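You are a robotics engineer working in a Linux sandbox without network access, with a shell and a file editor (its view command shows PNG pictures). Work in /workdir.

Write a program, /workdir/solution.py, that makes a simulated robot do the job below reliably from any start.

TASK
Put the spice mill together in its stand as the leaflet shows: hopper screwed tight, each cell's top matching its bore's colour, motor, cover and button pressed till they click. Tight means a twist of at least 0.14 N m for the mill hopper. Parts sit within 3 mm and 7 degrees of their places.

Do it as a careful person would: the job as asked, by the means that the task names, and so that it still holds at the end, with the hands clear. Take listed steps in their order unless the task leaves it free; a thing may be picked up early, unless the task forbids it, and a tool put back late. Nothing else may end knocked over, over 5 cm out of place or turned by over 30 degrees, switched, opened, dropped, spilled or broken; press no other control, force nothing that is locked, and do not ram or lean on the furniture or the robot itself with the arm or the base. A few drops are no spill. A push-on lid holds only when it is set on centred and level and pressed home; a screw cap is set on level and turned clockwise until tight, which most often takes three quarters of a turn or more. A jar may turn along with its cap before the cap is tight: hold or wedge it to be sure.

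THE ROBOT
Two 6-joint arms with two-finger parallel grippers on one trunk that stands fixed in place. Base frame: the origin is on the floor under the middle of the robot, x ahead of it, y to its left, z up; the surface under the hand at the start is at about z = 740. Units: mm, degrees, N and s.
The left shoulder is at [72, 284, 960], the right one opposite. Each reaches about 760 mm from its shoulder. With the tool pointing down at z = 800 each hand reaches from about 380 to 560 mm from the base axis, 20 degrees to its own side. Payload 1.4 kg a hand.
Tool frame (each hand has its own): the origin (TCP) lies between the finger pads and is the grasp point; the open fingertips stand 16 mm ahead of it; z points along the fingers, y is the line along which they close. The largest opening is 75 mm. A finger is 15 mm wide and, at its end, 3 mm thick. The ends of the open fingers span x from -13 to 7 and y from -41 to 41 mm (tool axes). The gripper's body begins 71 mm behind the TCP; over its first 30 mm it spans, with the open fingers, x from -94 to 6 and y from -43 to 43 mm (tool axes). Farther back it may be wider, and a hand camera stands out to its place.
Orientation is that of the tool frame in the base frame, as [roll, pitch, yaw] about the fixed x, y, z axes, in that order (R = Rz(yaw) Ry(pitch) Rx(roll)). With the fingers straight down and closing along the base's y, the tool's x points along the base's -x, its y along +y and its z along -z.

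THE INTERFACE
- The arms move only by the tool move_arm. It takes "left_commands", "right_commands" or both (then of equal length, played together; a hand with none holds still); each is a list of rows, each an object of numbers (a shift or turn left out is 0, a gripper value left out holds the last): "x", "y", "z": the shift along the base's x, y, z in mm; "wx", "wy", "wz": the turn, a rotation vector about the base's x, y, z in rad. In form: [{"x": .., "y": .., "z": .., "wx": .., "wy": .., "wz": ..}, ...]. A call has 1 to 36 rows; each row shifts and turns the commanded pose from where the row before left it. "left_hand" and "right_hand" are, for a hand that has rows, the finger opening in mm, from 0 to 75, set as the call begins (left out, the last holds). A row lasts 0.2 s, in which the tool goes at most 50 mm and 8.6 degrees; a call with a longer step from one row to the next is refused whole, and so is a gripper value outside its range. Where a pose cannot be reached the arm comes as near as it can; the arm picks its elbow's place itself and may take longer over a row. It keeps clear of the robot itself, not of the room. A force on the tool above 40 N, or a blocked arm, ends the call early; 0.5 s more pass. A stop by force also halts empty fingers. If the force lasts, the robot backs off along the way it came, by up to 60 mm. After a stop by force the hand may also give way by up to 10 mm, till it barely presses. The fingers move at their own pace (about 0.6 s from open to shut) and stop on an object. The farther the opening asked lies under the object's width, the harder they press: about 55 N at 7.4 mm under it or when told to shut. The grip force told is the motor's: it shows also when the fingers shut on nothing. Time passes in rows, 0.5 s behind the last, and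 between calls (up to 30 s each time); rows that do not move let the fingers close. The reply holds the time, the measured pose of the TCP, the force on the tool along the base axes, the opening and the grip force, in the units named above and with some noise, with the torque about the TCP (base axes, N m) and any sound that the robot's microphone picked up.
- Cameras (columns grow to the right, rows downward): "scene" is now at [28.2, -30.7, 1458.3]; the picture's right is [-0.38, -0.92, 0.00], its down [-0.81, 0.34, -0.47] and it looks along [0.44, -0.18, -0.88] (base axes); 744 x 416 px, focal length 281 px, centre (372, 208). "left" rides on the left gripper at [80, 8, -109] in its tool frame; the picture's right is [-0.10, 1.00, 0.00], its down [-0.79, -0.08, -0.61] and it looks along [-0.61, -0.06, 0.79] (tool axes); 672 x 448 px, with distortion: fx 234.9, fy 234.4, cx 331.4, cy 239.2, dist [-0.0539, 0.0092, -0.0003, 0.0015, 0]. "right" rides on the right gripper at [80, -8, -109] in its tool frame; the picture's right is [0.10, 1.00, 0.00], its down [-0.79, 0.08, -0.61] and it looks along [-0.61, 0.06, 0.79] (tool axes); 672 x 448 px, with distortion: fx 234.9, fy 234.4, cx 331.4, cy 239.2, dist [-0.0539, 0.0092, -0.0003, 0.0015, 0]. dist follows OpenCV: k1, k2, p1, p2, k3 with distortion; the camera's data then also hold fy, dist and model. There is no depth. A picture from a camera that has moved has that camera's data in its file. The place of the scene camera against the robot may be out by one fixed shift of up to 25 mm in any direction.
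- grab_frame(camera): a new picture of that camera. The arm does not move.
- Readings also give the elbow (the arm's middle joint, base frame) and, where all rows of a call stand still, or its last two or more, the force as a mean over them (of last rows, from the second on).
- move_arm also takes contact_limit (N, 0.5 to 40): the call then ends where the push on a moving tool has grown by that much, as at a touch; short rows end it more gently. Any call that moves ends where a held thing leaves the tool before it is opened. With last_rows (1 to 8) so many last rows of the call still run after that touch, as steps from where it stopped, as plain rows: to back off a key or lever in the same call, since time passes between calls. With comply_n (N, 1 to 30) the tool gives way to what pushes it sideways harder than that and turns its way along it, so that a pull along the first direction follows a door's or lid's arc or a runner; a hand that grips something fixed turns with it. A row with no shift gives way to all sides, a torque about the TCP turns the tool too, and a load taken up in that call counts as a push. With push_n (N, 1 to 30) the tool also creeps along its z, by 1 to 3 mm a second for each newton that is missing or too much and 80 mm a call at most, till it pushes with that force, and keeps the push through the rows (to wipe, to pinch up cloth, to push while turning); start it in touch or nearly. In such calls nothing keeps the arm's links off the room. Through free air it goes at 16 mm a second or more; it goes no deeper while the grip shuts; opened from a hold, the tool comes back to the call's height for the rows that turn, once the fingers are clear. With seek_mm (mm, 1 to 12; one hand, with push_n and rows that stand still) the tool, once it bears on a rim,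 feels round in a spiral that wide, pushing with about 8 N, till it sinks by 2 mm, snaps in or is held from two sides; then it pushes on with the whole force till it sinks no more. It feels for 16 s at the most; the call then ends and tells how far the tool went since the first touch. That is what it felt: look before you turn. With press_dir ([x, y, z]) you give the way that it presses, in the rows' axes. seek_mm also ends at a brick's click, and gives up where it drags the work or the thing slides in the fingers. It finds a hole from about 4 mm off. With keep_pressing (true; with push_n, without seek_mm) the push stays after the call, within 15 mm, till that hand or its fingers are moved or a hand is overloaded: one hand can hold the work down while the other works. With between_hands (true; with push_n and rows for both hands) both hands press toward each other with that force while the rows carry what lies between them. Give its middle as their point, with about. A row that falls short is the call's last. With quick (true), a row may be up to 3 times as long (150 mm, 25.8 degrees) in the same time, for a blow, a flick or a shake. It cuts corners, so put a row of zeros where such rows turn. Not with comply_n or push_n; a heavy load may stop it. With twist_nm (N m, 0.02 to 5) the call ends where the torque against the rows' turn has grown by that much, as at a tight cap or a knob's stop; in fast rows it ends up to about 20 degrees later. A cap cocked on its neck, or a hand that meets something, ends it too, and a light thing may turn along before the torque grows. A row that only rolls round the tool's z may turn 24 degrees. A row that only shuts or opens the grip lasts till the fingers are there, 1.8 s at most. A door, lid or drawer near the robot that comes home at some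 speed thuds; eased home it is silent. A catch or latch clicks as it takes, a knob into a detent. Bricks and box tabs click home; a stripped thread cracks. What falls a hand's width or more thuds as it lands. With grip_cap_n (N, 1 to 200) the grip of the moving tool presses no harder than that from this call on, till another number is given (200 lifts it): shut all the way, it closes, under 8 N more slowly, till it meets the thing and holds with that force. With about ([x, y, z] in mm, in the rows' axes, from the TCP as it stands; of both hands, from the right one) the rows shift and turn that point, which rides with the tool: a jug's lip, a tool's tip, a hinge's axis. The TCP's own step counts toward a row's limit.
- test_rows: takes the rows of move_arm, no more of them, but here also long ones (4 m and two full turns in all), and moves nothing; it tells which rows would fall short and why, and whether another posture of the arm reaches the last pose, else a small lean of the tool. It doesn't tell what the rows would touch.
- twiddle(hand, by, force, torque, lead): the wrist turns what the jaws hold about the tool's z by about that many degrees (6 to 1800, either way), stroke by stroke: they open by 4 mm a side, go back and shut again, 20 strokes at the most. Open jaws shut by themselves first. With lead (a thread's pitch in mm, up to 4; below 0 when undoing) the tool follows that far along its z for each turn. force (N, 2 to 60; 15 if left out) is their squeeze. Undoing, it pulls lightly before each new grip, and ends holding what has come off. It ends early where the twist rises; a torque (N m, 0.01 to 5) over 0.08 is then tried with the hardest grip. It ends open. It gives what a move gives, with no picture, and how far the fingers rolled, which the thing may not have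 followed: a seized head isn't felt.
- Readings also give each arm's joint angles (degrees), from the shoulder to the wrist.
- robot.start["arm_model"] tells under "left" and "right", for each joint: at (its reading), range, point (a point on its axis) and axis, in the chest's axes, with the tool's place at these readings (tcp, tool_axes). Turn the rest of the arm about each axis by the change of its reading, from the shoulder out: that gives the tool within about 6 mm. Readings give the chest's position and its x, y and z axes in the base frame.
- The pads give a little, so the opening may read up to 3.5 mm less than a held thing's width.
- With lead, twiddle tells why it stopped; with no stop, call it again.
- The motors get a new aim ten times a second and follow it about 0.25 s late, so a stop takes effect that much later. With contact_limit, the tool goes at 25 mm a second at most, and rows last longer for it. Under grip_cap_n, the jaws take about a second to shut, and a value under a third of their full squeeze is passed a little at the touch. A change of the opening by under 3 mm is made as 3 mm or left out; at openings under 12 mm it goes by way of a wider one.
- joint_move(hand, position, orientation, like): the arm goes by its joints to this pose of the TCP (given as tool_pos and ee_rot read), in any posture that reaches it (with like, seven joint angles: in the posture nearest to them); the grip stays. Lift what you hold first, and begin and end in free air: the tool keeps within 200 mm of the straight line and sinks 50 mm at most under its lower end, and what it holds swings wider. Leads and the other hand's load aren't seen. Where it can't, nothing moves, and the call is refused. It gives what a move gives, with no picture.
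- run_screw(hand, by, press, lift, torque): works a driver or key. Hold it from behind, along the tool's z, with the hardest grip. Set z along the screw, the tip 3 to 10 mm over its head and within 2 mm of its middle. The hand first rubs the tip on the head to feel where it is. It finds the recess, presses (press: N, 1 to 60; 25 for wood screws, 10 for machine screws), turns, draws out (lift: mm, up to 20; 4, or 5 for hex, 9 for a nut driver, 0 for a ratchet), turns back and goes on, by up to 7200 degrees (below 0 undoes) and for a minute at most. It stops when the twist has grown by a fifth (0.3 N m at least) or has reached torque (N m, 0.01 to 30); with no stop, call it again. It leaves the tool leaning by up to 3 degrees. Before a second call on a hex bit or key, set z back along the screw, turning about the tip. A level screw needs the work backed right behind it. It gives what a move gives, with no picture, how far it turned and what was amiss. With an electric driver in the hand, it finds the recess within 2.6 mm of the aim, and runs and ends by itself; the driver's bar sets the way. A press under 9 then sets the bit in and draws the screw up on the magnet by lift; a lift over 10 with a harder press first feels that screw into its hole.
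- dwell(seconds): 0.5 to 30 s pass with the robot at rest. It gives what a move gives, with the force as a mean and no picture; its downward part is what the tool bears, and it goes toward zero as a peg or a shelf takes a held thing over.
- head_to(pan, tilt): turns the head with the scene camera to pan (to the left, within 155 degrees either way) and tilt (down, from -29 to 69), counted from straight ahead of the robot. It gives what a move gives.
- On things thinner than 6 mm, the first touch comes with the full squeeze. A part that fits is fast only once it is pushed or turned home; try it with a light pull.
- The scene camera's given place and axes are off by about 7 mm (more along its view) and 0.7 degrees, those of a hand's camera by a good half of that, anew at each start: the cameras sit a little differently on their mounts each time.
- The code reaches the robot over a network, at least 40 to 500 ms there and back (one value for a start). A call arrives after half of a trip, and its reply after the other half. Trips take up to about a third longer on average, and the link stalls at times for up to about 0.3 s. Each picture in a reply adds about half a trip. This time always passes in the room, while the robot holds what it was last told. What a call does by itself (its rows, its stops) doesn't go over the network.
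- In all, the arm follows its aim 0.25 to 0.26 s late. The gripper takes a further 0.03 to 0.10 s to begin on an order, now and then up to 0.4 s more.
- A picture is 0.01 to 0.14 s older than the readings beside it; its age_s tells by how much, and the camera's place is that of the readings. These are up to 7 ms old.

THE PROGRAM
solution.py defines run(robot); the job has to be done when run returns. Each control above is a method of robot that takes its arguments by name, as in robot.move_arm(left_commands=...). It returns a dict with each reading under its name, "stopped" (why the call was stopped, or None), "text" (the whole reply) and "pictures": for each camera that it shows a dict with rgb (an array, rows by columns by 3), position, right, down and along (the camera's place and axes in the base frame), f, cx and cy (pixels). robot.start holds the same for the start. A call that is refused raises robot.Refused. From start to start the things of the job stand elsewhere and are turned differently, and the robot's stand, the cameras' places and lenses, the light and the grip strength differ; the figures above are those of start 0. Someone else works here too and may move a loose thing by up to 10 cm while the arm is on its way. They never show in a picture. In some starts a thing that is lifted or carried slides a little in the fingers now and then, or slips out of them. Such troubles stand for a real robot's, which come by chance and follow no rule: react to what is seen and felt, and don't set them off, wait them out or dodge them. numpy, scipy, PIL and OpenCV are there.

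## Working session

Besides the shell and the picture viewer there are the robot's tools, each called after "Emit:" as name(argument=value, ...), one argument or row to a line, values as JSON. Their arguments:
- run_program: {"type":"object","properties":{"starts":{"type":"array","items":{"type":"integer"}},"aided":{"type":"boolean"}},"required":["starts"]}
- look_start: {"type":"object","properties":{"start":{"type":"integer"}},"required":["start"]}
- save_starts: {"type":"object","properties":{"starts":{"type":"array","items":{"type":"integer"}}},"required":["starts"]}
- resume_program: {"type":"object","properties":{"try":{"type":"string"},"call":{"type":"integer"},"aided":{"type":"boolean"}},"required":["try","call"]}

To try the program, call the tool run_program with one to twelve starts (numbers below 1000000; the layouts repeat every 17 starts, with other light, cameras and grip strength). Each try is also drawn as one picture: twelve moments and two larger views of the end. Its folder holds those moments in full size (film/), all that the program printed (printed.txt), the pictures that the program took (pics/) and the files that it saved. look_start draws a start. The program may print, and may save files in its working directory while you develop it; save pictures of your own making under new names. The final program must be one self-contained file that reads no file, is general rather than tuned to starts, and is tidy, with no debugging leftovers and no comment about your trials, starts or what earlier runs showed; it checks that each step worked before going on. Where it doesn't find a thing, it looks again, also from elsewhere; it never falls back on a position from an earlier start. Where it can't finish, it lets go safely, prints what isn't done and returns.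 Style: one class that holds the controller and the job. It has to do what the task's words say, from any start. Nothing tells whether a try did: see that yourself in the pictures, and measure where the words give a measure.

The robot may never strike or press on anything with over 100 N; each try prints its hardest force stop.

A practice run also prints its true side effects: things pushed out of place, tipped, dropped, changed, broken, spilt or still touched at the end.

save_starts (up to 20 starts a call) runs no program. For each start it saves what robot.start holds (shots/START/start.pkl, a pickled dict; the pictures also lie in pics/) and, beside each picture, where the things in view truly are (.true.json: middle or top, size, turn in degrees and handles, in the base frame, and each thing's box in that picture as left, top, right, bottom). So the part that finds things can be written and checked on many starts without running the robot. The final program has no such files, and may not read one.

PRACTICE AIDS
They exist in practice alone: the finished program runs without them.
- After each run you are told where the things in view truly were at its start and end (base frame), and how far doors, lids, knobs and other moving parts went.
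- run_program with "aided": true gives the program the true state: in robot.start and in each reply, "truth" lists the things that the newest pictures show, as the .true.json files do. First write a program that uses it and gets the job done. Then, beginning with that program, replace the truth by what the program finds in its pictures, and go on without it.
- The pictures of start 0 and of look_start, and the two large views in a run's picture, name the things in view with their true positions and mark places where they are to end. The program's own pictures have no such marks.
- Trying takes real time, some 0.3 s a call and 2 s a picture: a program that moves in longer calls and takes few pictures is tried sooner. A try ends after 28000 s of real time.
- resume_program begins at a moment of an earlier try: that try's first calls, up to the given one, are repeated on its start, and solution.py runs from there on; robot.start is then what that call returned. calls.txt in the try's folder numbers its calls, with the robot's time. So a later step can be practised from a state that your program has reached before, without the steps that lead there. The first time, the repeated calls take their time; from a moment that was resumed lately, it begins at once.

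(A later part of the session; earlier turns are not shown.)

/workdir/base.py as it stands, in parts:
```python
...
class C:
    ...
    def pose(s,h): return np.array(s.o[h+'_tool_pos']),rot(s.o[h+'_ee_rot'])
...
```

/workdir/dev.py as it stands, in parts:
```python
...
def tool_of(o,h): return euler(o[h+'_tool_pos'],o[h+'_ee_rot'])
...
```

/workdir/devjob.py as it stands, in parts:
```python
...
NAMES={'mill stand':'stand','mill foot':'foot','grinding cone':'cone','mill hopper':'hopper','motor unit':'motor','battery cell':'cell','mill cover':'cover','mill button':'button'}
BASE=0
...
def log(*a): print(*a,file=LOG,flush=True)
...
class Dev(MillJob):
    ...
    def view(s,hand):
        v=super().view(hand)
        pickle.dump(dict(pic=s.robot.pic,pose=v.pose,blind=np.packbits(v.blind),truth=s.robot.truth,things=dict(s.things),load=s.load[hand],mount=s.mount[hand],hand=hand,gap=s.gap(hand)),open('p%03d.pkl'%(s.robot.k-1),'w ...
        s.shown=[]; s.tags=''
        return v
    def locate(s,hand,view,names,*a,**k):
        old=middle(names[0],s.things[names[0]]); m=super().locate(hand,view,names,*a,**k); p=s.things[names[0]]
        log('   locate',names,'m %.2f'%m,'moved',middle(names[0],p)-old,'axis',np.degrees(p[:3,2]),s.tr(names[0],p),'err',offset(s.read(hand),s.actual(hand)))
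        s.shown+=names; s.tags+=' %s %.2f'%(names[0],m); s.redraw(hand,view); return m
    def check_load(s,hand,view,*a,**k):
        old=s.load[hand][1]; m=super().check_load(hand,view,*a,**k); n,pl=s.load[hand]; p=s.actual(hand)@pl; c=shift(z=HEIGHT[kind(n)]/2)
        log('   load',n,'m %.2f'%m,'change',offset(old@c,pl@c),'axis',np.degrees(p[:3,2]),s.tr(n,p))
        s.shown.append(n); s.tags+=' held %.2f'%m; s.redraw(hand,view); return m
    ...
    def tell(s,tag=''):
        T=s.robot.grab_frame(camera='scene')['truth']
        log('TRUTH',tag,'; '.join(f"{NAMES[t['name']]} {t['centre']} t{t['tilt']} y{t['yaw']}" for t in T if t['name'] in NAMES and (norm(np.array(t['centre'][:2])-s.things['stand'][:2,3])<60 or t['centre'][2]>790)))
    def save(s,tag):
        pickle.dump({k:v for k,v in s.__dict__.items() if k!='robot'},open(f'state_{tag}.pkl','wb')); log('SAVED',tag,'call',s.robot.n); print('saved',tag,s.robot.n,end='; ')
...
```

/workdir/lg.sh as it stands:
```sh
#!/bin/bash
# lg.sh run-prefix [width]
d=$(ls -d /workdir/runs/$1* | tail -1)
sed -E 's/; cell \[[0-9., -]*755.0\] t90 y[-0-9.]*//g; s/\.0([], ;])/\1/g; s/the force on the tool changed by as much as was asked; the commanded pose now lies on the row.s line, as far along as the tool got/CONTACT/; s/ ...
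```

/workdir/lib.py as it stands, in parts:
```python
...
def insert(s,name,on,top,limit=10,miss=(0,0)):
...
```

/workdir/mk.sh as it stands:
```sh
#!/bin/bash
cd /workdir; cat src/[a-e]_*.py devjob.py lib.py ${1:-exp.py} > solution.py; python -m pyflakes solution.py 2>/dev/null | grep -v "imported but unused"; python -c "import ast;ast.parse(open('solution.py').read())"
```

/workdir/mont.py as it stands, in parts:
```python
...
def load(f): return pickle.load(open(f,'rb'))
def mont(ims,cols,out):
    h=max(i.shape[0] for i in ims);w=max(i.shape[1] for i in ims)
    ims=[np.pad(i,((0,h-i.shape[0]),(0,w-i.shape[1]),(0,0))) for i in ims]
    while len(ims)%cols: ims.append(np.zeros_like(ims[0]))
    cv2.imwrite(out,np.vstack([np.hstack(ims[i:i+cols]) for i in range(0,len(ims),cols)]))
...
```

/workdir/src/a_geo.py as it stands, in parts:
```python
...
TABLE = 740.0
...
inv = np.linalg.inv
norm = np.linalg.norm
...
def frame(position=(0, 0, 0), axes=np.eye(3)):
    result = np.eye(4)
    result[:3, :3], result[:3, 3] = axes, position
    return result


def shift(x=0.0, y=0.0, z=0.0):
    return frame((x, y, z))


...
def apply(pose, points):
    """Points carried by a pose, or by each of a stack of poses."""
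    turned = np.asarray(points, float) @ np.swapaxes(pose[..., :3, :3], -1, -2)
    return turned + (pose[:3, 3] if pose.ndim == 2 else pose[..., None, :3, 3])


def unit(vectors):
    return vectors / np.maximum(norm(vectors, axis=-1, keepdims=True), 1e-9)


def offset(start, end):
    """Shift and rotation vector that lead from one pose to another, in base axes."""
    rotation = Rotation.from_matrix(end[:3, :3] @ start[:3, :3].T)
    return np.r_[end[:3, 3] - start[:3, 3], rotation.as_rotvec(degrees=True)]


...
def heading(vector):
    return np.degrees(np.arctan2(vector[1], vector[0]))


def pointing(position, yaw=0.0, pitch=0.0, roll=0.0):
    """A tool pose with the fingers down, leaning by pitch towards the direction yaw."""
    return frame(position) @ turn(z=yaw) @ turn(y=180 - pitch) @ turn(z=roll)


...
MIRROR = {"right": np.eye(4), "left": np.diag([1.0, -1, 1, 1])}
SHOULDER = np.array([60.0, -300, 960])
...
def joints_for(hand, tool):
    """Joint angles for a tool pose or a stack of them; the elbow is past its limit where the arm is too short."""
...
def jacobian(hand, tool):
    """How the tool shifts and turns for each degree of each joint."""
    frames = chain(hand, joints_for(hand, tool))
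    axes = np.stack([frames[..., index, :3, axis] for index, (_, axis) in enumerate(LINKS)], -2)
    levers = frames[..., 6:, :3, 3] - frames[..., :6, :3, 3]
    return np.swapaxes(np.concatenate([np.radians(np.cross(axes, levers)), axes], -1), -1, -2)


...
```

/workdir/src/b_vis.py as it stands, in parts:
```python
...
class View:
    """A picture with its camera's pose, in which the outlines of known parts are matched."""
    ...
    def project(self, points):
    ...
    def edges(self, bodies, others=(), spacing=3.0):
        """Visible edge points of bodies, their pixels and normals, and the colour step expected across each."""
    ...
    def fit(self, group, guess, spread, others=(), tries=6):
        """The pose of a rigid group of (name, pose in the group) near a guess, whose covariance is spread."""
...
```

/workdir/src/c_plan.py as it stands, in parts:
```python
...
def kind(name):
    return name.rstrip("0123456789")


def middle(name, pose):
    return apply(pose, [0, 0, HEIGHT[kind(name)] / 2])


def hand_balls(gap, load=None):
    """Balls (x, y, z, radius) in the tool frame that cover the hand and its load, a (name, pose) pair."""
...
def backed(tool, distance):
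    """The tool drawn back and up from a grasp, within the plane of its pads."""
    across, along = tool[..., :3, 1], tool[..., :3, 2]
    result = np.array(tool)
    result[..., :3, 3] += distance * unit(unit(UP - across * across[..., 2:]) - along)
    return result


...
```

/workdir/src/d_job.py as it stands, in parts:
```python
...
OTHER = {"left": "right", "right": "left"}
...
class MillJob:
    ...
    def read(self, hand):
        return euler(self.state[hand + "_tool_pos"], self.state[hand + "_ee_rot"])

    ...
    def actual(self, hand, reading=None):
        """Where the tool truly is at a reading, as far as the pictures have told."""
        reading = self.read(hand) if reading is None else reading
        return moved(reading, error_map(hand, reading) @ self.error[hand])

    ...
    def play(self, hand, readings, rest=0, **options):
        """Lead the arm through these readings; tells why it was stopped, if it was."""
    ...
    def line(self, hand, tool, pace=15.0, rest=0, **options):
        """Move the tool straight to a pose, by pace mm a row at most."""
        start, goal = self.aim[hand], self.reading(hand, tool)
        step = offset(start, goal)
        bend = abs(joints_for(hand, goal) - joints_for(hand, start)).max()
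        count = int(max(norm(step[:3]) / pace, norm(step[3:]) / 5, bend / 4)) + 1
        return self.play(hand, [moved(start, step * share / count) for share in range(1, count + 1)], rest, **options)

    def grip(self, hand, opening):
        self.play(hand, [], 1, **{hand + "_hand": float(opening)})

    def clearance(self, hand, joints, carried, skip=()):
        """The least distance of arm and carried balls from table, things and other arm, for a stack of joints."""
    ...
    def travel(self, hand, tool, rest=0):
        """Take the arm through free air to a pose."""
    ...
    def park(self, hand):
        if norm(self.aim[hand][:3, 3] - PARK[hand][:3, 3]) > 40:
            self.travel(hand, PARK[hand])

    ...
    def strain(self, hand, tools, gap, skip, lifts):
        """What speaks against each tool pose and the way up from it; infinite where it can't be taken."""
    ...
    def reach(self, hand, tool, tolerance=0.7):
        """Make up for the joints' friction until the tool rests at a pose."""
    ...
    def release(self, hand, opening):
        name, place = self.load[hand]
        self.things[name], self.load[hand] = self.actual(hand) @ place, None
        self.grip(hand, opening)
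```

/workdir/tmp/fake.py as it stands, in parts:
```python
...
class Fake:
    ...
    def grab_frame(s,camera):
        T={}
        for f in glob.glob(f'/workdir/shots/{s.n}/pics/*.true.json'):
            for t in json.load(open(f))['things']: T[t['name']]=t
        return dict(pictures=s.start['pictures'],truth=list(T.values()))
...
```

Emit:
resume_program(
  try="015_start10",
  call=167,
  aided=true,
)

```text
start 10: the program ran to its end; ended at 524 s after 131 calls; force stops 7, the hardest at 58 N; side effects: none; picture: runs/016_start10/film.png
truly, at the start (base frame, mm): mill stand middle [470.0, 41.0, 751.0], turned 109.0 degrees; mill foot middle [566.0, 154.0, 762.0], turned -81.0 degrees; grinding cone middle [678.0, 6.0, 773.0], turned -16.0 degrees; battery cell middle [446.0, -65.0, 755.0], turned -85.0 degrees; battery cell middle [449.0, -98.0, 755.0], turned -85.0 degrees; battery cell middle [452.0, -132.0, 755.0], turned -85.0 degrees; battery cell middle [454.0, -166.0, 755.0], turned -85.0 degrees; mill hopper middle [569.0, -117.0, 760.0], turned 89.0 degrees; motor unit middle [608.0, 11.0, 769.0], turned 109.0 degrees; mill cover middle [595.0, -222.0, 765.0], turned -119.0 degrees; mill button middle [344.0, -121.0, 747.0], turned 76.0 degrees; drive spindle middle [450.0, -483.0, 777.0], turned -90.0 degrees; food pusher middle [450.0, -619.0, 767.0], turned -90.0 degrees; paddle knob middle [450.0, -550.0, 748.0], turned 180.0 degrees; whipping paddle middle [480.0, -385.0, 769.0], turned -75.0 degrees; processor base middle [575.0, -571.0, 807.0], turned -90.0 degrees
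truly, at the end (base frame, mm): mill stand middle [327.0, 31.0, 751.0], turned 100.0 degrees; mill foot middle [326.0, 31.0, 770.0], turned -133.0 degrees; grinding cone middle [326.0, 32.0, 793.0], turned -71.0 degrees; battery cell middle [446.0, -65.0, 755.0], turned -85.0 degrees; battery cell middle [449.0, -98.0, 755.0], turned -85.0 degrees; battery cell middle [452.0, -132.0, 755.0], turned -85.0 degrees; battery cell middle [454.0, -166.0, 755.0], turned -85.0 degrees; mill hopper middle [326.0, 31.0, 804.0], turned -129.0 degrees; motor unit middle [608.0, 11.0, 769.0], turned 109.0 degrees; mill cover middle [595.0, -222.0, 765.0], turned -119.0 degrees; mill button middle [344.0, -121.0, 747.0], turned 76.0 degrees; cell rest middle [450.0, -115.0, 747.0], turned -85.0 degrees; drive spindle middle [450.0, -483.0, 777.0], turned -90.0 degrees; food pusher middle [450.0, -619.0, 767.0], turned -90.0 degrees; paddle knob middle [450.0, -550.0, 748.0], turned 180.0 degrees
```

View /workdir/tmp/a.png

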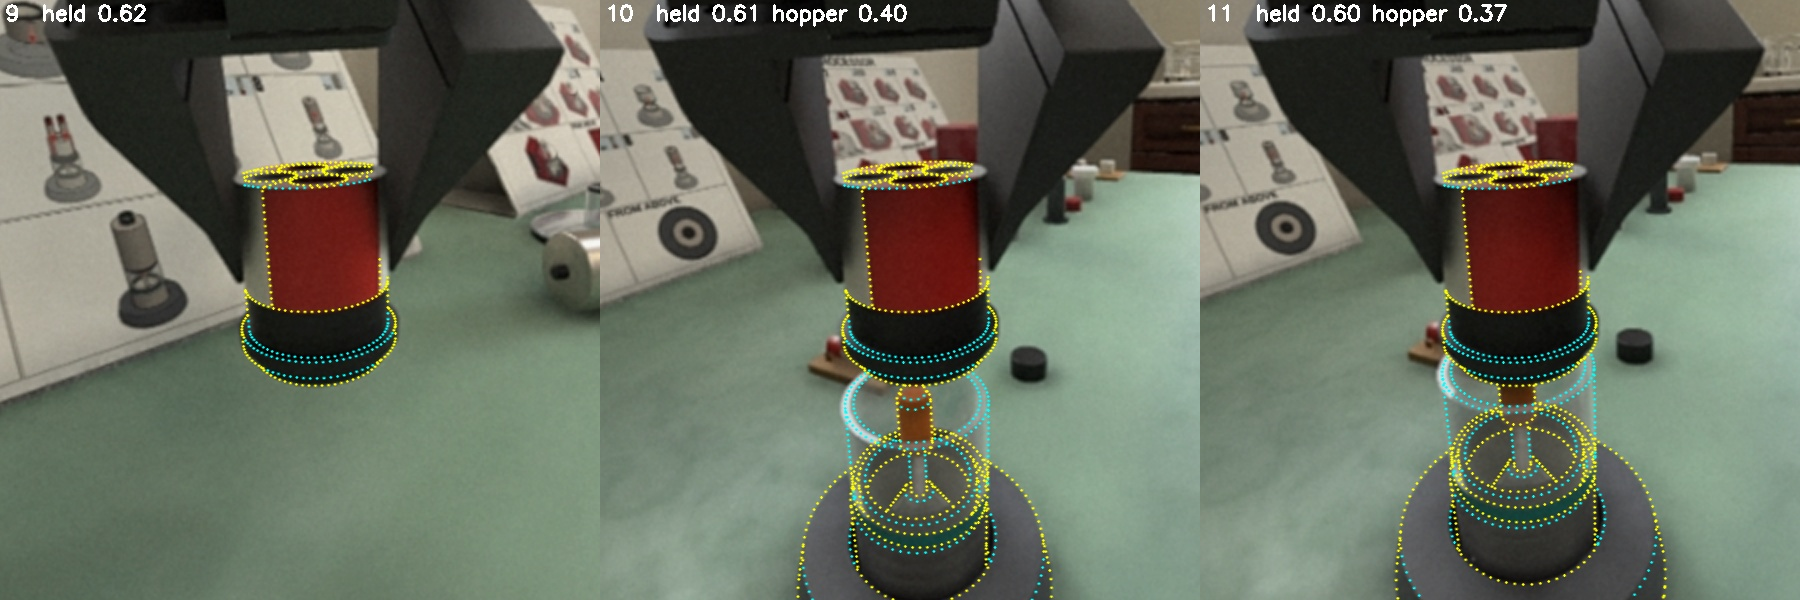

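```bash
cd /workdir && cat > tmp/an.py <<'EOF'
import sys; sys.path.insert(0,'/workdir')
from dev import *
D=load('/workdir/runs/016_start10/D.pkl'); h='left'
q0=joints_for(h,D[0][1]); print(q0, D[0][2]['left_joint angles'])
for tag,aim,o in D:
    r=tool_of(o,h); qa=joints_for(h,aim); qr=joints_for(h,r); F=np.array(o.get(h+'_mean force',o[h+'_ft_force'])); T=np.array(o[h+'_torque'])
    if tag[0]=='j' and tag!='jump':
        j=int(tag[1]); print(tag,'cmd %.2f read %.2f'%((qa-q0)[j],(qr-q0)[j]),end=' | ')
    else:
        J=jacobian(h,r); tau=(J[:3].T@F)*180/np.pi/1000+J[3:].T@T
        print('\n'+tag,o['time_s'],'q',qr-qa,'d',offset(aim,r)[:3],'F',F,*(('tau',tau,(o['stopped'] or '')[:30]) if tag in('press','touch') else ()),end='')
EOF
python tmp/an.py | sed -E 's/ +/ /g'
```

```text
[ 22.4 1.14 138.61 1.78 89.55 -0.5 ] [22.5, 0.9, 0.0, 138.4, 2.3, 90.0, -0.5]

arrive 303.8 q [ 0.18 -0.17 -0.13 0.48 0.53 0.1 ] d [-0.47 0.61 0.75] F [ 0.45 -0.55 -0.3 ]
dwell 305.5 q [ 0.16 -0.18 -0.12 0.48 0.52 0.08] d [-0.47 0.71 0.75] F [ 0.55 -0.5 0.04]
dwell 308.3 q [ 0.17 -0.2 -0.1 0.48 0.52 0.09] d [-0.57 0.71 0.75] F [ 0.52 -0.27 0.04]
dwell 313.0 q [ 0.16 -0.23 -0.07 0.48 0.52 0.08] d [-0.67 0.81 0.75] F [ 0.46 -0.41 -0.09]j0 cmd 0.15 read 0.23 | j0 cmd 0.30 read 0.40 | j0 cmd 0.45 read 0.61 | j0 cmd 0.60 read 0.73 | j0 cmd 0.75 read 0.84 | j0 cmd 0.90 read 0.82 | j0 cmd 0.75 read 0.66 | j0 cmd 0.60 read 0.47 | j0 cmd 0.45 read 0.53 | j0 cmd 0.30 read 0.39 | j0 cmd 0.15 read 0.12 | j0 cmd 0.00 read 0.04 | 
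dwell 332.4 q [ 0.05 0.02 -0.03 -0.12 -0.14 -0.24] d [ 0.33 -0.69 0.25] F [ 0.21 -0.21 0.08]j1 cmd 0.15 read -0.00 | j1 cmd 0.30 read 0.16 | j1 cmd 0.45 read 0.16 | j1 cmd 0.60 read 0.64 | j1 cmd 0.75 read 0.74 | j1 cmd 0.90 read 0.82 | j1 cmd 0.75 read 0.79 | j1 cmd 0.60 read 0.73 | j1 cmd 0.45 read 0.77 | j1 cmd 0.30 read 0.42 | j1 cmd 0.15 read 0.43 | j1 cmd -0.00 read 0.42 | 
dwell 352.0 q [ 0.09 0.39 0.02 -0.43 -0.17 -0.28] d [ 0.43 -1.09 -1.45] F [ 0.07 0. -0.69]j2 cmd 0.15 read 0.12 | j2 cmd 0.30 read 0.46 | j2 cmd 0.45 read 0.72 | j2 cmd 0.60 read 0.94 | j2 cmd 0.75 read 0.88 | j2 cmd 0.90 read 1.23 | j2 cmd 0.75 read 0.97 | j2 cmd 0.60 read 0.52 | j2 cmd 0.45 read 0.61 | j2 cmd 0.30 read 0.33 | j2 cmd 0.15 read 0.33 | j2 cmd -0.00 read 0.36 | 
dwell 371.4 q [ 0.04 -0.07 0.38 -0.43 -0.21 -0.32] d [-0.87 -0.29 -0.85] F [ 0.53 -0.18 -0.09]j3 cmd 0.30 read -0.23 | j3 cmd 0.60 read -0.03 | j3 cmd 0.90 read 0.20 | j3 cmd 1.20 read 0.41 | j3 cmd 1.50 read 0.92 | j3 cmd 1.80 read 1.03 | j3 cmd 1.50 read 1.20 | j3 cmd 1.20 read 1.16 | j3 cmd 0.90 read 0.64 | j3 cmd 0.60 read 0.79 | j3 cmd 0.30 read 0.20 | j3 cmd 0.00 read -0.34 | 
dwell 390.9 q [ 0.14 0.19 -0.01 -0.21 -0.14 -0.24] d [ 0.03 -1.19 -0.65] F [ 0.09 -0.04 0.2 ]j4 cmd 0.30 read -0.16 | j4 cmd 0.60 read 0.35 | j4 cmd 0.90 read 0.36 | j4 cmd 1.20 read 0.78 | j4 cmd 1.50 read 1.20 | j4 cmd 1.80 read 1.74 | j4 cmd 1.50 read 1.56 | j4 cmd 1.20 read 1.20 | j4 cmd 0.90 read 1.21 | j4 cmd 0.60 read 0.64 | j4 cmd 0.30 read 0.63 | j4 cmd 0.00 read 0.11 | 
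dwell 410.5 q [ 0.07 0.1 0.12 -0.25 0.11 -0.3 ] d [ 0.03 0.11 -0.75] F [ 0.01 -0.09 0.13]j5 cmd 0.30 read -0.25 | j5 cmd 0.60 read 0.21 | j5 cmd 0.90 read 0.20 | j5 cmd 1.20 read 0.66 | j5 cmd 1.50 read 0.66 | j5 cmd 1.80 read 1.06 | j5 cmd 1.50 read 1.10 | j5 cmd 1.20 read 1.02 | j5 cmd 0.90 read 0.74 | j5 cmd 0.60 read 0.42 | j5 cmd 0.30 read 0.41 | j5 cmd -0.00 read 0.17 | 
dwell 430.1 q [ 0.13 -0.08 0.11 -0.25 -0.1 0.06] d [-0.07 -1.19 0.35] F [-0.39 0.21 0.02]
jump 431.4 q [-0.01 -0.36 0.33 0.1 -0.3 -0.44] d [-1.91 0.32 0.02] F [-0.06 0.09 0.5 ]
dwell 433.1 q [-0.01 -0.3 0.24 0.24 -0.3 -0.44] d [-1.91 0.32 -0.08] F [0.09 0.23 0.45]
dwell 436.9 q [ 0.01 -0.3 0.3 0.18 -0.29 -0.43] d [-2.11 0.32 -0.28] F [-0.2 0.11 0.45]
jump 438.6 q [ 0.06 0.29 0.14 -0.65 0.32 0.09] d [ 1.29 0. -1.05] F [ 0.44 -0.1 -0.27]
dwell 440.3 q [ 0.06 0.29 0.14 -0.65 0.32 0.09] d [ 1.29 0. -1.05] F [ 0.41 -0.63 -0.46]
dwell 444.0 q [ 0.04 0.27 0.13 -0.63 0.3 0.07] d [ 1.29 0.1 -0.95] F [ 0.41 -0.35 -0.26]
jump 445.5 q [ 0.03 -0.19 0.23 -0.08 0.23 -0.02] d [-0.62 0.76 -0.13] F [-1.08 0.47 0.12]
dwell 447.2 q [ 0.02 -0.24 0.3 -0.2 0.22 -0.02] d [-0.52 0.76 -0.03] F [-0.81 0.2 0.03]
dwell 450.9 q [ 0.02 -0.21 0.24 -0.18 0.22 -0.02] d [-0.32 0.66 0.07] F [-0.59 0.15 0.08]
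jump 452.8 q [ 0.14 -0.18 0.26 0.09 -0.28 -0.4 ] d [-2.09 -0.44 -0.55] F [-0.23 0.3 0.38]
dwell 454.5 q [ 0.14 -0.16 0.27 0.06 -0.28 -0.4 ] d [-2.09 -0.44 -0.65] F [0.05 0.52 0.46]
dwell 458.3 q [ 0.12 -0.15 0.29 0.03 -0.29 -0.42] d [-2.09 -0.34 -0.75] F [-0.2 0.21 0.39]
jump 459.8 q [ 0.13 0.46 0.16 -0.73 0.3 0.06] d [ 0.95 -0.36 -1.99] F [-0.17 -0.03 -0.79]
dwell 461.5 q [ 0.14 0.42 0.22 -0.86 0.31 0.06] d [ 1.05 -0.46 -1.89] F [-0.09 0. -0.38]
dwell 465.2 q [ 0.12 0.43 0.16 -0.81 0.3 0.05] d [ 1.25 -0.46 -1.69] F [ 0.16 -0.2 -0.54]
jump 466.7 q [ 0.03 0.11 -0.05 0.11 0.24 -0.02] d [-0.11 0.59 -0.64] F [-0.97 0.13 0.54]
dwell 468.4 q [ 0.02 0.12 -0.08 0.14 0.23 -0.02] d [-0.01 0.59 -0.54] F [-0.86 0.34 0.27]
dwell 472.1 q [ 0.03 0.15 -0.14 0.17 0.23 -0.02] d [ 0.19 0.49 -0.44] F [-0.83 0.05 0.22]
over 477.9 q [-0.14 -0.17 -0.21 0.31 -0.44 -0.32] d [ 0.64 -0.44 1.7 ] F [-0.38 -0.05 0.09]
touch 480.8 q [0. 0. 0. 0. 0. 0.] d [0. 0. 0.] F [-0.8 -0.2 1.2] tau [-0.13 -0.23 0.11 0.22 0.09 0.04] stopped in row 11 (left hand):
press 482.3 q [ 0.13 -0.27 0. 0.27 0.1 0.03] d [-0.3 -0.4 1.7] F [ 1.15 -0.92 5.03] tau [-0.16 -1.81 -1.25 -0.07 0.09 0.03] 
press 483.8 q [ 0.15 -0.45 -0.12 0.68 0.1 0.05] d [-0.5 -0.5 3.3] F [-0.38 -0.08 7.83] tau [-0.04 -2.38 -1. 0.42 0.04 0.02] 
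press 485.3 q [ 0.16 -0.72 -0.14 0.96 0.1 0.06] d [-0.6 -0.5 5. ] F [-0.15 -0.3 11.11] tau [-0.11 -3.46 -1.58 0.5 0.01 0.01] 
press 486.9 q [ 0.13 -0.92 -0.29 1.41 0.1 0.03] d [-0.6 -0.3 6.8] F [ 0.33 -0.24 15.86] tau [-0.02 -5.03 -2.44 0.6 0.01 0.02] 
press 488.4 q [ 0.19 -0.87 -0.25 1.72 0.11 0.09] d [-2.4 -0.1 6.7] F [ 0.32 -0.34 16.58] tau [-0.08 -5.2 -2.47 0.72 -0.02 -0. ] 
press 489.9 q [ 0.1 -0.73 -0.68 1.51 0.1 -0.1 ] d [ 1.1 -0.6 6.8] F [ 2.5 -0.92 18.38] tau [-0.03 -6.23 -3.69 0.21 -0.05 -0.01] 
press 491.4 q [ 0.26 -0.92 -0.29 1.31 0.11 0.26] d [-0.5 -1.3 6.7] F [ 0.58 -1.23 16.68] tau [-0.35 -5.41 -2.81 0.48 0.13 0.01] 
press 492.9 q [-0.04 -0.87 -0.25 1.51 0.1 -0.24] d [-1.1 1.1 6.5] F [ 1.05 -0.54 17.01] tau [-0.08 -5.47 -2.84 0.56 -0.03 -0.02] 
press 494.4 q [ 0.09 -0.72 -0.5 1.62 0.11 -0.01] d [-0.6 0. 6.4] F [ 1.61 -1.11 17.43] tau [-0.18 -5.78 -3.22 0.37 0.06 0.02] 
press 495.9 q [ 0.09 -0.38 -0.27 0.85 0.1 -0.01] d [-0.3 -0.1 3.4] F [ 2.28 -0.82 10.47] tau [-0.04 -3.75 -2.49 -0.11 -0.03 -0.02] 
press 497.4 q [ 0.09 0.08 -0.19 0.21 0.1 -0.01] d [ 0.1 -0.3 0.2] F [ 1.26 -0.91 3.12] tau [-0.16 -1.25 -1.03 -0.2 0.1 0.02] 
press 498.9 q [ 0.21 0.26 -0.03 -0.04 0.1 0.01] d [-0.8 -0.7 -1.4] F [ 0.16 -0.07 -0.77] tau [ 0. 0.23 0.07 -0.06 0.01 0.01] 
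over 503.6 q [-0.14 -0.42 -0.1 0.89 0.34 -0.34] d [-0.49 2.32 0.94] F [-0.43 -0.27 0.56]
touch 506.3 q [0. 0. 0. 0. 0. 0.] d [0. 0. 0.] F [-1.4 0.2 4.3] tau [-0.08 -1.03 -0.26 -0.16 0.04 0.01] stopped in row 10 (left hand):
press 507.9 q [ 0.14 -0.4 0. 0.4 0.02 0.03] d [-0.3 -0.7 1.4] F [-8.91 3.75 16.25] tau [ 0.26 -3.09 0.91 0.28 -0.09 -0.03] 
press 509.4 q [ 0.16 -0.86 0.05 0.8 0.04 0.04] d [-0.6 -0.7 2.9] F [-11.42 4.59 23.88] tau [ 0.31 -4.87 0.56 0.04 -0.11 0. ] 
press 510.5 q [0. 0. 0. 0. 0. 0.] d [0. 0. 0.] F [-17.98 6.35 35.33] tau [ 0.23 -7.19 1.05 0.1 -0.09 0. ] stopped in row 3 (left hand): 
press 511.9 q [0. 0. 0. 0. 0. 0.] d [0. 0. 0.] F [-4.8 1.3 9.7] tau [-0.07 -2.02 0.18 -0.02 0.05 0.02] stopped in row 2 (left hand): 
press 513.4 q [0. 0. 0. 0. 0. 0.] d [0. 0. 0.] F [-19.95 6.72 38.94] tau [ 0.15 -7.93 1.14 0.07 -0.05 0.01] stopped in row 3 (left hand): 
press 514.9 q [0. 0. 0. 0. 0. 0.] d [0. 0. 0.] F [-16.44 7.48 33.04] tau [ 0.69 -6.63 1.07 0.01 -0.34 -0.1 ] stopped in row 3 (left hand): 
press 516.0 q [0. 0. 0. 0. 0. 0.] d [0. 0. 0.] F [-2.2 0.8 5.6] tau [-0.01 -1.23 -0.1 -0.11 0.03 -0.02] stopped in row 2 (left hand): 
press 517.4 q [0. 0. 0. 0. 0. 0.] d [0. 0. 0.] F [-3.3 0.3 6.1] tau [-0.25 -1.21 0.19 0.01 0.14 0.04] stopped in row 2 (left hand): 
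press 518.9 q [0. 0. 0. 0. 0. 0.] d [0. 0. 0.] F [-20.86 7.75 39.5 ] tau [ 0.34 -7.71 1.64 0.31 -0.19 -0.07] stopped in row 3 (left hand): 
press 520.4 q [ 0.26 -1.22 0.46 0.96 0.22 -0.12] d [-2.9 0.1 3.1] F [-15.61 6.27 29.19] tau [ 0.39 -5.53 1.5 0.45 -0.16 -0.04] 
press 521.9 q [ 0.33 -0.58 0.48 0.19 0.24 -0.21] d [-2.6 -0.3 1. ] F [-0.07 0.52 -0.6 ] tau [ 0.18 0.25 0.25 0.14 -0.09 -0.01] 
press 523.4 q [ 0.12 -0.56 0.4 -0.05 0.29 -0.13] d [-0.9 0.5 1.6] F [-0.07 0.07 -0.69] tau [0.03 0.26 0.22 0.12 0. 0.02] 
```

```bash
cd /workdir && cat >> dev.py <<'EOF'
def pview(run,k):
    d=load(sorted(glob.glob(f'/workdir/runs/{run}*'))[-1]+'/p%03d.pkl'%k); v=View(d['pic'],d['pose']); v.blind=np.unpackbits(d['blind']).reshape(v.blind.shape); return v,d
def zoom(v,bodies,point,k=8,size=(600,600),others=(),dots=True,gamma=.7):
    c=v.project(np.array(point,float)); w,h=size
    M=np.array([[k,0,w/2-k*c[0]],[0,k,h/2-k*c[1]]]); a=cv2.warpAffine(np.clip(255*(np.maximum(v.rgb[:,:,::-1],0)/255.)**gamma,0,255).astype(np.uint8),M,size,flags=cv2.INTER_CUBIC)
    if dots and bodies:
        P,U,N,S=v.edges(bodies,others)
        for u,s in zip(U,S): cv2.circle(a,tuple(((M@np.r_[u,1])*16).astype(int).tolist()),20,(0,255,255) if s.any() else (255,255,0),-1,cv2.LINE_AA,4)
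    return a[::-1,::-1].copy() if v.lens.any() else a
EOF
cat > tmp/z.py <<'EOF'
import sys; sys.path.insert(0,'/workdir')
from dev import *
v,d=pview('015',10); T=d['things']; tool=v.pose@inv(d['mount']); H=tool@d['load'][1]
g=[(n,inv(T['hopper'])@T[n]) for n in ('hopper','foot','cone')]
P,m,c=v.fit(g,T['hopper'],np.diag([3,3,3,2,2,1.])**2,[('motor',H)]); print(m,middle('hopper',P),np.degrees(P[:3,2]),np.sqrt(np.diag(c)))
H,m,c=v.fit([('motor',np.eye(4))],H,np.diag([3,3,3,2,2,3.])**2); print(m,middle('motor',H),np.degrees(H[:3,2]),np.sqrt(np.diag(c)))
print([(t['name'],t['centre']) for t in d['truth'] if t['name'] in('motor unit','mill hopper')])
B=[(n,P@p) for n,p in g]+[('motor',H)]
mont([zoom(v,B,apply(H,[0,0,25]),6,(600,800),dots=f) for f in (0,1)]+[zoom(v,B,apply(P,[0,0,10]),6,(600,800),dots=f) for f in (0,1)],4,'tmp/a.png')
EOF
python tmp/z.py
```

```text
0.361760441433875 [327.24  30.68 805.29] [ 0.1   1.04 57.29] [0.19 0.24 0.28 0.15 0.16 0.96]
0.6082134606282663 [322.86  32.01 875.66] [ 0.5   0.02 57.29] [0.11 0.12 0.06 0.15 0.15 0.34]
[('mill hopper', [326.0, 31.0, 804.0]), ('motor unit', [320.0, 33.0, 876.0])]
```

View /workdir/tmp/a.png

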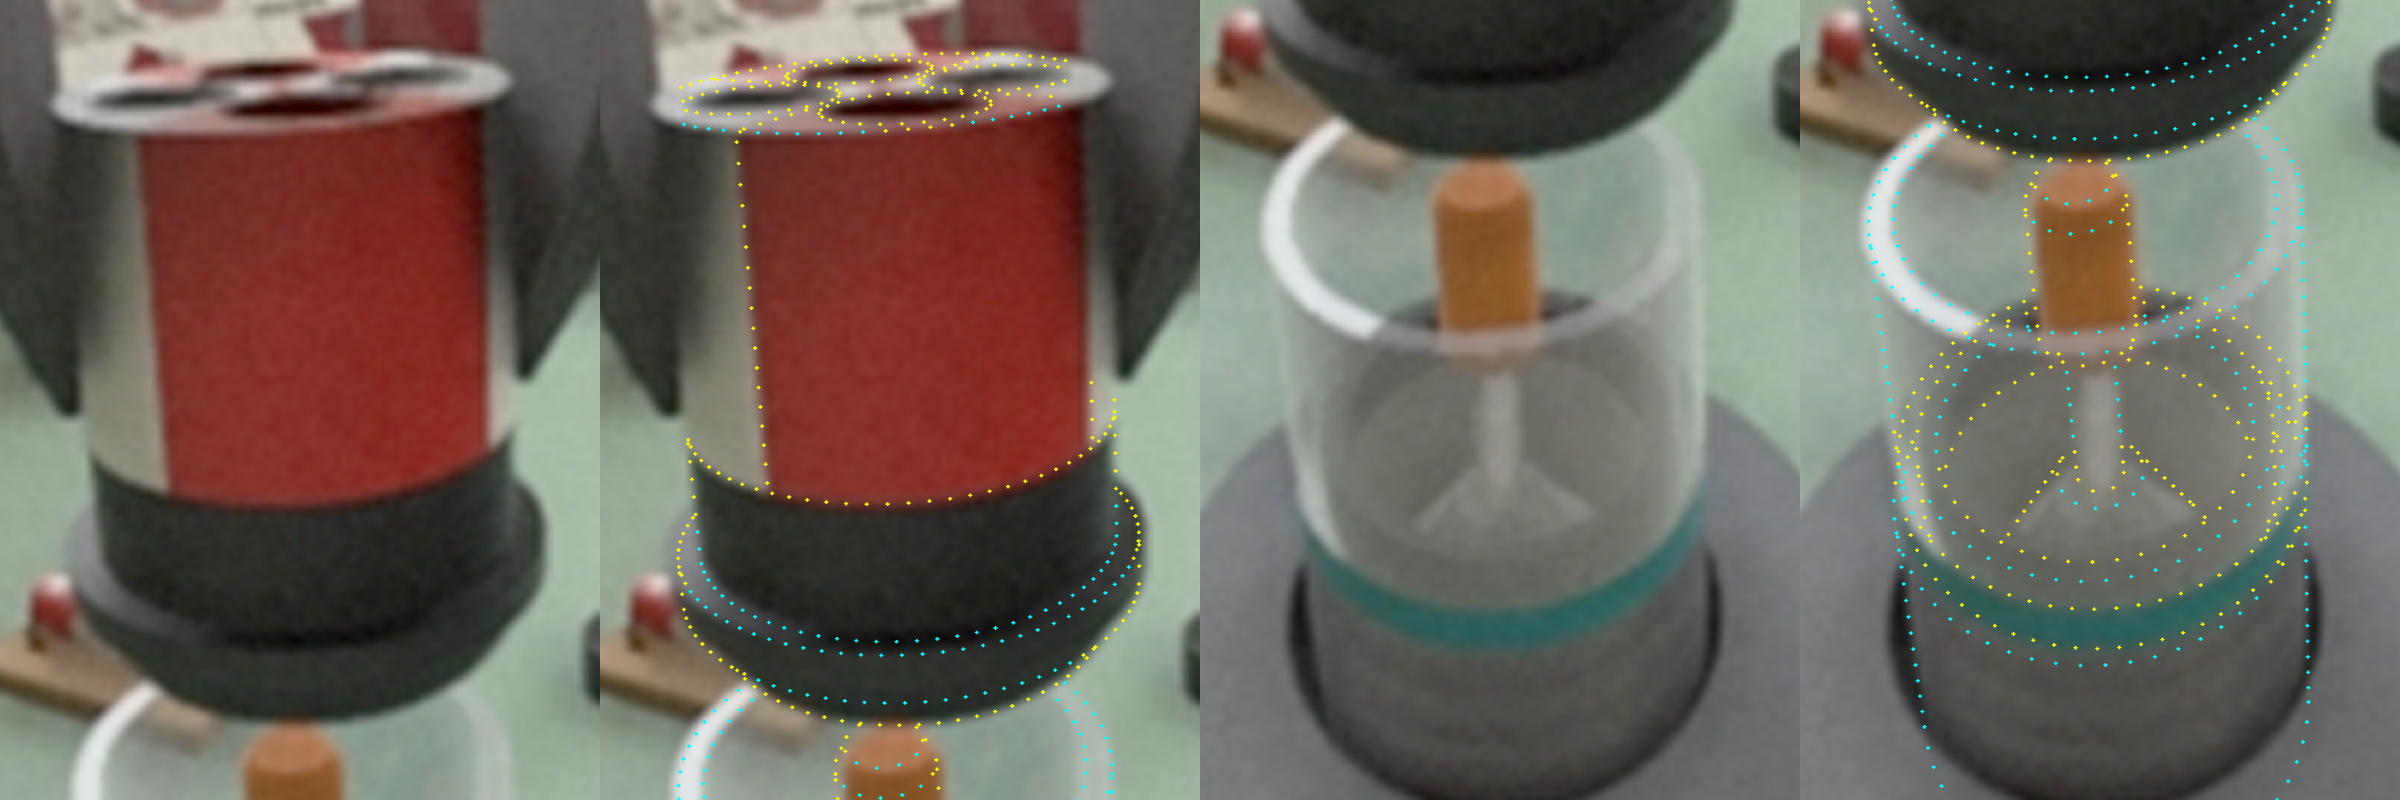

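```bash
cd /workdir && cat >> lib.py <<'EOF'
def truth_of(s,name,near):
    T=[t for t in s.robot.grab_frame(camera='scene')['truth'] if NAMES.get(t['name'])==kind(name)]
    return min(T,key=lambda t:norm(near-t['centre'])) if T else None
def observe(s,hand,point,ref):
    sight=unit(np.array([-80.,0,109])); tools=[];cost=[]
    for yaw in range(0,360,10):
        for pitch in (10,20,30,40):
            for d in (80,100,125):
                t=pointing(point,yaw,pitch)@frame(-d*sight); tools.append(t); cost.append(6*np.cos(np.radians(yaw-ref))**2+((pitch-30)/25)**2+(d-80)/30)
    tools=np.array(tools); c=np.array(cost)+s.strain(hand,tools,75,[],[lambda p:p])+(joints_for(hand,tools)[:,5]/100)**2
    room=s.clearance(hand,joints_for(hand,tools),hand_balls(75)); c[room<18]=np.inf
    log('   observe',c.min(),room[c.argmin()]); s.travel(hand,tools[c.argmin()],3)
def nudge(s,h,d,tol=.5,tries=5):
    goal=shift(*d)@s.read(h); s.play(h,[shift(*d)@s.aim[h]],2)
    for k in range(tries):
        m=goal[:3,3]-s.read(h)[:3,3]
        if norm(m[:2])<tol and abs(m[2])<1: break
        s.play(h,[shift(*(0.7*m))@s.aim[h]],2)
def servo_truth(s,h,name,on,off=(0,0)):
    for k in range(4):
        a=truth_of(s,name,s.actual(h)[:3,3]); b=truth_of(s,on,s.actual(h)[:3,3])
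        d=np.array(b['centre'][:2])+off-a['centre'][:2]; log('   truth miss',d,a['tilt'],b['tilt'])
        if norm(d)<0.75: break
        nudge(s,h,np.r_[d*0.8,0])
def both(s,h,on):
    v=s.view(h); s.check_load(h,v); s.locate(h,v,on); o=OTHER[h]; v=s.view(o); s.locate(o,v,on)
def press(s,h,z,gap,pushes=(5,10,15,20,25,29),pitch=5):
    p=np.r_[s.things['stand'][:2,3],z]; b=heading(p-apply(MIRROR[h],SHOULDER)); t=pointing(p,b,pitch)@shift(z=-16)
    s.travel(h,shift(z=25)@t,2); s.grip(h,gap); s.line(h,shift(z=6)@t,rest=2); s.reach(h,shift(z=6)@t)
    s.play(h,[shift(z=-2*i)@s.aim[h] for i in range(1,10)],contact_limit=4); s.tell()
    for f in pushes:
        s.play(h,[],5,push_n=f,press_dir=[0,0,-1]); s.tell()
        if 'click' in s.state['text']: break
    s.play(h,[],3,push_n=1,press_dir=[0,0,-1]); s.line(h,shift(z=40)@s.actual(h),rest=2); s.aim[h]=s.read(h); s.tell()
EOF
cat > exp.py <<'EOF'
RESUME='015_start10/state_motor_over.pkl'; BASE=193
def script(s):
    h='left'; on=['hopper','foot','stand','cone']
    observe(s,'right',middle('hopper',s.things['hopper'])+[0,0,20],heading(s.actual(h)[:3,1])+90)
    both(s,h,on); servo_truth(s,h,'motor','hopper'); both(s,h,on); s.save('motor_ready')
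    s.play(h,[shift(z=-1.5*i)@s.aim[h] for i in range(1,12)],contact_limit=4); s.tell(); both(s,h,on)
    s.release(h,72); s.line(h,backed(s.actual(h),70),rest=4); s.tell(); s.view(h); s.view('right'); s.save('motor_set')
    s.park('right')
    press(s,h,TABLE+141,0); s.save('motor_in')
EOF
./mk.sh
```

```text
(no output)
```

Emit:
resume_program(
  try="015_start10",
  call=193,
  aided=true,
)

```text
start 10: the program ran to its end; ended at 401 s after 51 calls; force stops 0; side effects: none; picture: runs/017_start10/film.png
truly, at the start (base frame, mm): mill stand middle [470.0, 41.0, 751.0], turned 109.0 degrees; mill foot middle [566.0, 154.0, 762.0], turned -81.0 degrees; grinding cone middle [678.0, 6.0, 773.0], turned -16.0 degrees; battery cell middle [446.0, -65.0, 755.0], turned -85.0 degrees; battery cell middle [449.0, -98.0, 755.0], turned -85.0 degrees; battery cell middle [452.0, -132.0, 755.0], turned -85.0 degrees; battery cell middle [454.0, -166.0, 755.0], turned -85.0 degrees; mill hopper middle [569.0, -117.0, 760.0], turned 89.0 degrees; motor unit middle [608.0, 11.0, 769.0], turned 109.0 degrees; mill cover middle [595.0, -222.0, 765.0], turned -119.0 degrees; mill button middle [344.0, -121.0, 747.0], turned 76.0 degrees; drive spindle middle [450.0, -483.0, 777.0], turned -90.0 degrees; food pusher middle [450.0, -619.0, 767.0], turned -90.0 degrees; paddle knob middle [450.0, -550.0, 748.0], turned 180.0 degrees; whipping paddle middle [480.0, -385.0, 769.0], turned -75.0 degrees; processor base middle [575.0, -571.0, 807.0], turned -90.0 degrees
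truly, at the end (base frame, mm): mill stand middle [327.0, 31.0, 751.0], turned 100.0 degrees; mill foot middle [326.0, 31.0, 770.0], turned -134.0 degrees; grinding cone middle [326.0, 32.0, 793.0], turned -71.0 degrees; battery cell middle [446.0, -65.0, 755.0], turned -85.0 degrees; battery cell middle [449.0, -98.0, 755.0], turned -85.0 degrees; battery cell middle [452.0, -132.0, 755.0], turned -85.0 degrees; battery cell middle [454.0, -166.0, 755.0], turned -85.0 degrees; mill hopper middle [326.0, 31.0, 804.0], turned -130.0 degrees; motor unit middle [326.0, 31.0, 846.0], turned 93.0 degrees; mill cover middle [595.0, -222.0, 765.0], turned -119.0 degrees; mill button middle [344.0, -121.0, 747.0], turned 76.0 degrees; cell rest middle [450.0, -115.0, 747.0], turned -85.0 degrees; drive spindle middle [450.0, -483.0, 777.0], turned -90.0 degrees; food pusher middle [450.0, -619.0, 767.0], turned -90.0 degrees; paddle knob middle [450.0, -550.0, 748.0], turned 180.0 degrees
saved motor_ready 211; saved motor_set 220; saved motor_in 244;
```

```bash
cd /workdir && ./lg.sh 017 300 | grep -v grab
```

```text
   observe 2.1229203835245807 23.847757618470425
#194 t344.5  {'right': 25} [292.8 -58.9 847.6] [179.5 40.7 -110.7] F[0 0.33 -0.01] T[-0.06 -0.02 -0.01] g74.9/0.1
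   load motor m 0.61 change [ 0.  -0.  -0.   0.   0.   0.1] axis [-0.5 -0.4 57.3] truth [323, 31, 858] tilt 1 yaw 91 est-truth [ 3.  -0.  -1.1]
   locate ['hopper', 'foot', 'stand', 'cone'] m 0.38 moved [-0.1 -0.1 -0.1] axis [-0.3 -0.3 57.3] truth [326, 31, 804] tilt 0 yaw -129 est-truth [ 1.2 -0.9 -0.1] err [ 1.4  2.9 -1.5  0.3  0.4  1.3]
   locate ['hopper', 'foot', 'stand', 'cone'] m 0.41 moved [-0.6  1.6  0.1] axis [-0.4 -0.1 57.3] truth [326, 31, 804] tilt 0 yaw -129 est-truth [ 0.6  0.8 -0. ] err [ 1.6 -7.3 -2.5 -0.4  0.6 -0.4]
   truth miss [3. 0.] 1 0
#199 t348.1  {'left': 3} [322.2 32.8 873.1] [179.1 38.5 131.5] F[-0.87 0.25 -0.85] T[0.05 0.04 0.03] g43.3/50.8
   truth miss [1. 1.] 1 0
#202 t350  {'left': 3} [323.6 32.9 873.3] [179.1 38.5 131.6] F[-1.29 0.58 -0.4] T[0.01 -0.05 -0.01] g43.3/50.7
#203 t351.3  {'left': 3} [323.6 33 873.3] [179.1 38.6 131.6] F[-0.3 -0.23 -0.48] T[0 0.02 0.01] g43.3/50.4
#204 t352.6  {'left': 3} [323.6 33.1 873.2] [179.1 38.5 131.7] F[0.39 -0.22 -0.88] T[-0.03 0.04 0] g43.3/50.1
#205 t353.9  {'left': 3} [322.8 34.8 872.3] [179.2 38.4 131.7] F[0.45 -0.81 -1.05] T[0.02 0.03 0.02] g43.3/50.7
#206 t355.2  {'left': 3} [322.9 34.7 872.2] [179.2 38.3 131.7] F[-0.42 0.68 -1.31] T[-0.01 -0.02 -0.03] g43.3/50.5
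#207 t356.5  {'left': 3} [323.2 33 873.8] [179.1 38.6 131.6] F[-0.65 0.19 -1.02] T[0.02 -0.03 0] g43.3/50.4
   truth miss [0. 0.] 1 0
   load motor m 0.62 change [-0.   0.   0.  -0.1  0.   0.1] axis [-0.7 -0.4 57.3] truth [326, 31, 859] tilt 1 yaw 91 est-truth [ 3.5  0.1 -0.5]
   locate ['hopper', 'foot', 'stand', 'cone'] m 0.37 moved [ 0.8 -1.3 -0. ] axis [-0.4 -0.2 57.3] truth [326, 31, 804] tilt 0 yaw -129 est-truth [ 1.4 -0.6 -0. ] err [ 1.2  3.3 -1.5  0.2  0.4  1.4]
   locate ['hopper', 'foot', 'stand', 'cone'] m 0.42 moved [-0.6  1.   0. ] axis [-0.4 -0.1 57.3] truth [326, 31, 804] tilt 0 yaw -129 est-truth [0.7 0.4 0. ] err [ 2.1 -8.  -2.7 -0.3  0.6 -0.4]
SAVED motor_ready call 211
#212 t361.8  {'left': 11, 'contact_limit': 4} [323 32.5 861.8] [179.4 38.4 131.8] F[-2 1.6 2.8] T[0.03 0.09 0] g43.3/50.3 stopped in row 11 (left hand): CONTACT
TRUTH  stand [327, 31, 751] t0 y100; foot [326, 31, 770] t0 y-133; cone [326, 32, 793] t0 y-71; hopper [326, 31, 804] t0 y-129; motor [326, 30, 848] t1 y91.0
   load motor m 0.59 change [ 0.3 -0.1 -0.3  0.2  0.2  0. ] axis [-0.2 -0.3 57.3] truth [326, 30, 848] tilt 1 yaw 91 est-truth [ 2.6  1.4 -1.4]
   locate ['hopper', 'foot', 'stand', 'cone'] m 0.37 moved [ 0.4 -0.5 -0.1] axis [-0.5 -0.2 57.3] truth [326, 31, 804] tilt 0 yaw -129 est-truth [ 1.1 -0.1 -0.1] err [ 1.1  3.5 -1.   0.2  0.4  1.3]
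   locate ['hopper', 'foot', 'stand', 'cone'] m 0.38 moved [-0.2  0.2  0.1] axis [-0.4 -0.  57.3] truth [326, 31, 804] tilt 0 yaw -129 est-truth [ 0.9  0.1 -0. ] err [ 2.3 -8.2 -3.1 -0.2  0.5 -0.2]
#216 t364.8  {'left': 1, 'left_hand': 72.0} [324 32.4 861.8] [178.9 38.6 131.7] F[-0.24 0.87 1.13] T[-0.02 0.07 0.07] g72.2/0.0
#217 t367.3  {'left': 9} [307.8 45.7 926.3] [178.9 38.9 131.2] F[0.22 0.04 -0.73] T[-0.03 0.01 -0.05] g72.6/0.1
TRUTH  stand [327, 31, 751] t0 y100; foot [326, 31, 770] t0 y-134; cone [326, 32, 793] t0 y-71; hopper [326, 31, 804] t0 y-130; motor [326, 31, 847] t0 y92.0
SAVED motor_set call 220
#221 t373.6  {'right': 22} [126.4 -538.4 1018.3] [179.8 0.9 104.9] F[-0.5 0.3 -0.1] T[-0.01 -0.01 0] g74.9/0.0
#222 t376.3  {'left': 10} [325.2 27.6 923.9] [179 6.3 132.9] F[-0.8 0.39 0.2] T[-0.01 0.02 -0.01] g72.6/0.0
#223 t377.6  {'left': 1, 'left_hand': 0.0} [325.1 28.2 922.8] [179 5.7 133.1] F[0.02 0.05 0.06] T[0.04 0 -0.01] g0.0/36.3
#224 t379.2  {'left': 4} [325 27.4 904.4] [179 5.7 133] F[0 -0.19 0.58] T[0.02 0.02 -0.03] g0.0/35.7
#225 t380.5  {'left': 3} [324.4 29.1 903.1] [179 5.5 133.2] F[0.98 -0.89 0.28] T[-0.01 0 0.01] g0.0/36.4
#226 t381.8  {'left': 3} [326.6 27.4 904.9] [178.9 5.7 133.1] F[-1.15 1.16 -0.19] T[-0.01 0.02 0.01] g0.0/36.6
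#227 t383.1  {'left': 3} [324.5 29 904.1] [178.9 5.3 133] F[0.7 -0.92 0.27] T[0 0.01 0.03] g0.0/36.0
#228 t385.4  {'left': 9, 'contact_limit': 4} [323.6 28.9 895.5] [178.9 5.6 133] F[0.6 -0.5 -0.2] T[-0.04 0.01 0] g0.0/36.5 stopped in row 8 (left hand): CONTACT
TRUTH  stand [327, 31, 751] t0 y100; foot [326, 31, 770] t0 y-134; cone [326, 32, 793] t0 y-71; hopper [326, 31, 804] t0 y-130; motor [326, 31, 847] t0 y92.0
#230 t387.4  {'left': 5, 'push_n': 5, 'press_dir': [0, 0, -1]} [323.7 29.2 894.8] [178.9 5.5 133] F[-0.15 0.11 4.79] T[0 -0.01 -0.01] g0.0/35.9
TRUTH  stand [327, 31, 751] t0 y100; foot [326, 31, 770] t0 y-134; cone [326, 32, 793] t0 y-71; hopper [326, 31, 804] t0 y-130; motor [326, 31, 847] t0 y92.0
#232 t389.4  {'left': 5, 'push_n': 10, 'press_dir': [0, 0, -1]} [323.4 29.5 893.9] [178.9 5.7 133] F[0.19 0.07 9.48] T[-0.04 0.04 -0.02] g0.0/36.4
TRUTH  stand [327, 31, 751] t0 y100; foot [326, 31, 770] t0 y-134; cone [326, 32, 793] t0 y-71; hopper [326, 31, 804] t0 y-130; motor [326, 31, 847] t0 y92.0
#234 t391.5  {'left': 5, 'push_n': 15, 'press_dir': [0, 0, -1]} [322.8 30.4 893] [178.9 5.4 133.1] F[0.35 -0.35 14.47] T[0.01 0.04 0.02] g0.0/36.7
TRUTH  stand [327, 31, 751] t0 y100; foot [326, 31, 770] t0 y-134; cone [326, 32, 793] t0 y-71; hopper [326, 31, 804] t0 y-130; motor [326, 32, 847] t1 y93.0
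#236 t393.5  {'left': 5, 'push_n': 20, 'press_dir': [0, 0, -1]} [323.3 29.9 891.8] [178.8 5.7 133.1] F[0.5 -0.46 19.03] T[-0.02 0.02 0.01] g0.0/36.4 heard: snap
TRUTH  stand [327, 31, 751] t0 y100; foot [326, 31, 770] t0 y-134; cone [326, 32, 793] t0 y-71; hopper [326, 31, 804] t0 y-130; motor [326, 31, 846] t0 y93.0
#238 t395.6  {'left': 5, 'push_n': 25, 'press_dir': [0, 0, -1]} [322.9 30.7 890.6] [178.8 5.8 133.1] F[0.57 -0.67 23.8] T[-0.04 0.04 0.02] g0.0/36.3
TRUTH  stand [327, 31, 751] t0 y100; foot [326, 31, 770] t0 y-134; cone [326, 32, 793] t0 y-71; hopper [326, 31, 804] t0 y-130; motor [326, 31, 846] t0 y93.0
#240 t397.7  {'left': 5, 'push_n': 29, 'press_dir': [0, 0, -1]} [321.9 31.2 889] [178.8 5.5 133] F[-0.31 0.09 27.45] T[-0.02 0.04 0.05] g0.0/36.1
TRUTH  stand [327, 31, 751] t0 y100; foot [326, 31, 770] t0 y-134; cone [326, 32, 793] t0 y-71; hopper [326, 31, 804] t0 y-130; motor [326, 31, 846] t0 y93.0
#242 t399.3  {'left': 3, 'push_n': 1, 'press_dir': [0, 0, -1]} [324.1 29.8 893.1] [178.8 5.7 133.1] F[-1.12 0.58 10.3] T[0 0.03 -0.01] g0.0/36.3
#243 t401  {'left': 5} [324.5 30.8 928.9] [178.8 5.3 133.1] F[0.39 0.01 -0.4] T[0 0.02 0.02] g0.0/36.2
TRUTH  stand [327, 31, 751] t0 y100; foot [326, 31, 770] t0 y-134; cone [326, 32, 793] t0 y-71; hopper [326, 31, 804] t0 y-130; motor [326, 31, 846] t0 y93.0
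SAVED motor_in call 244
```

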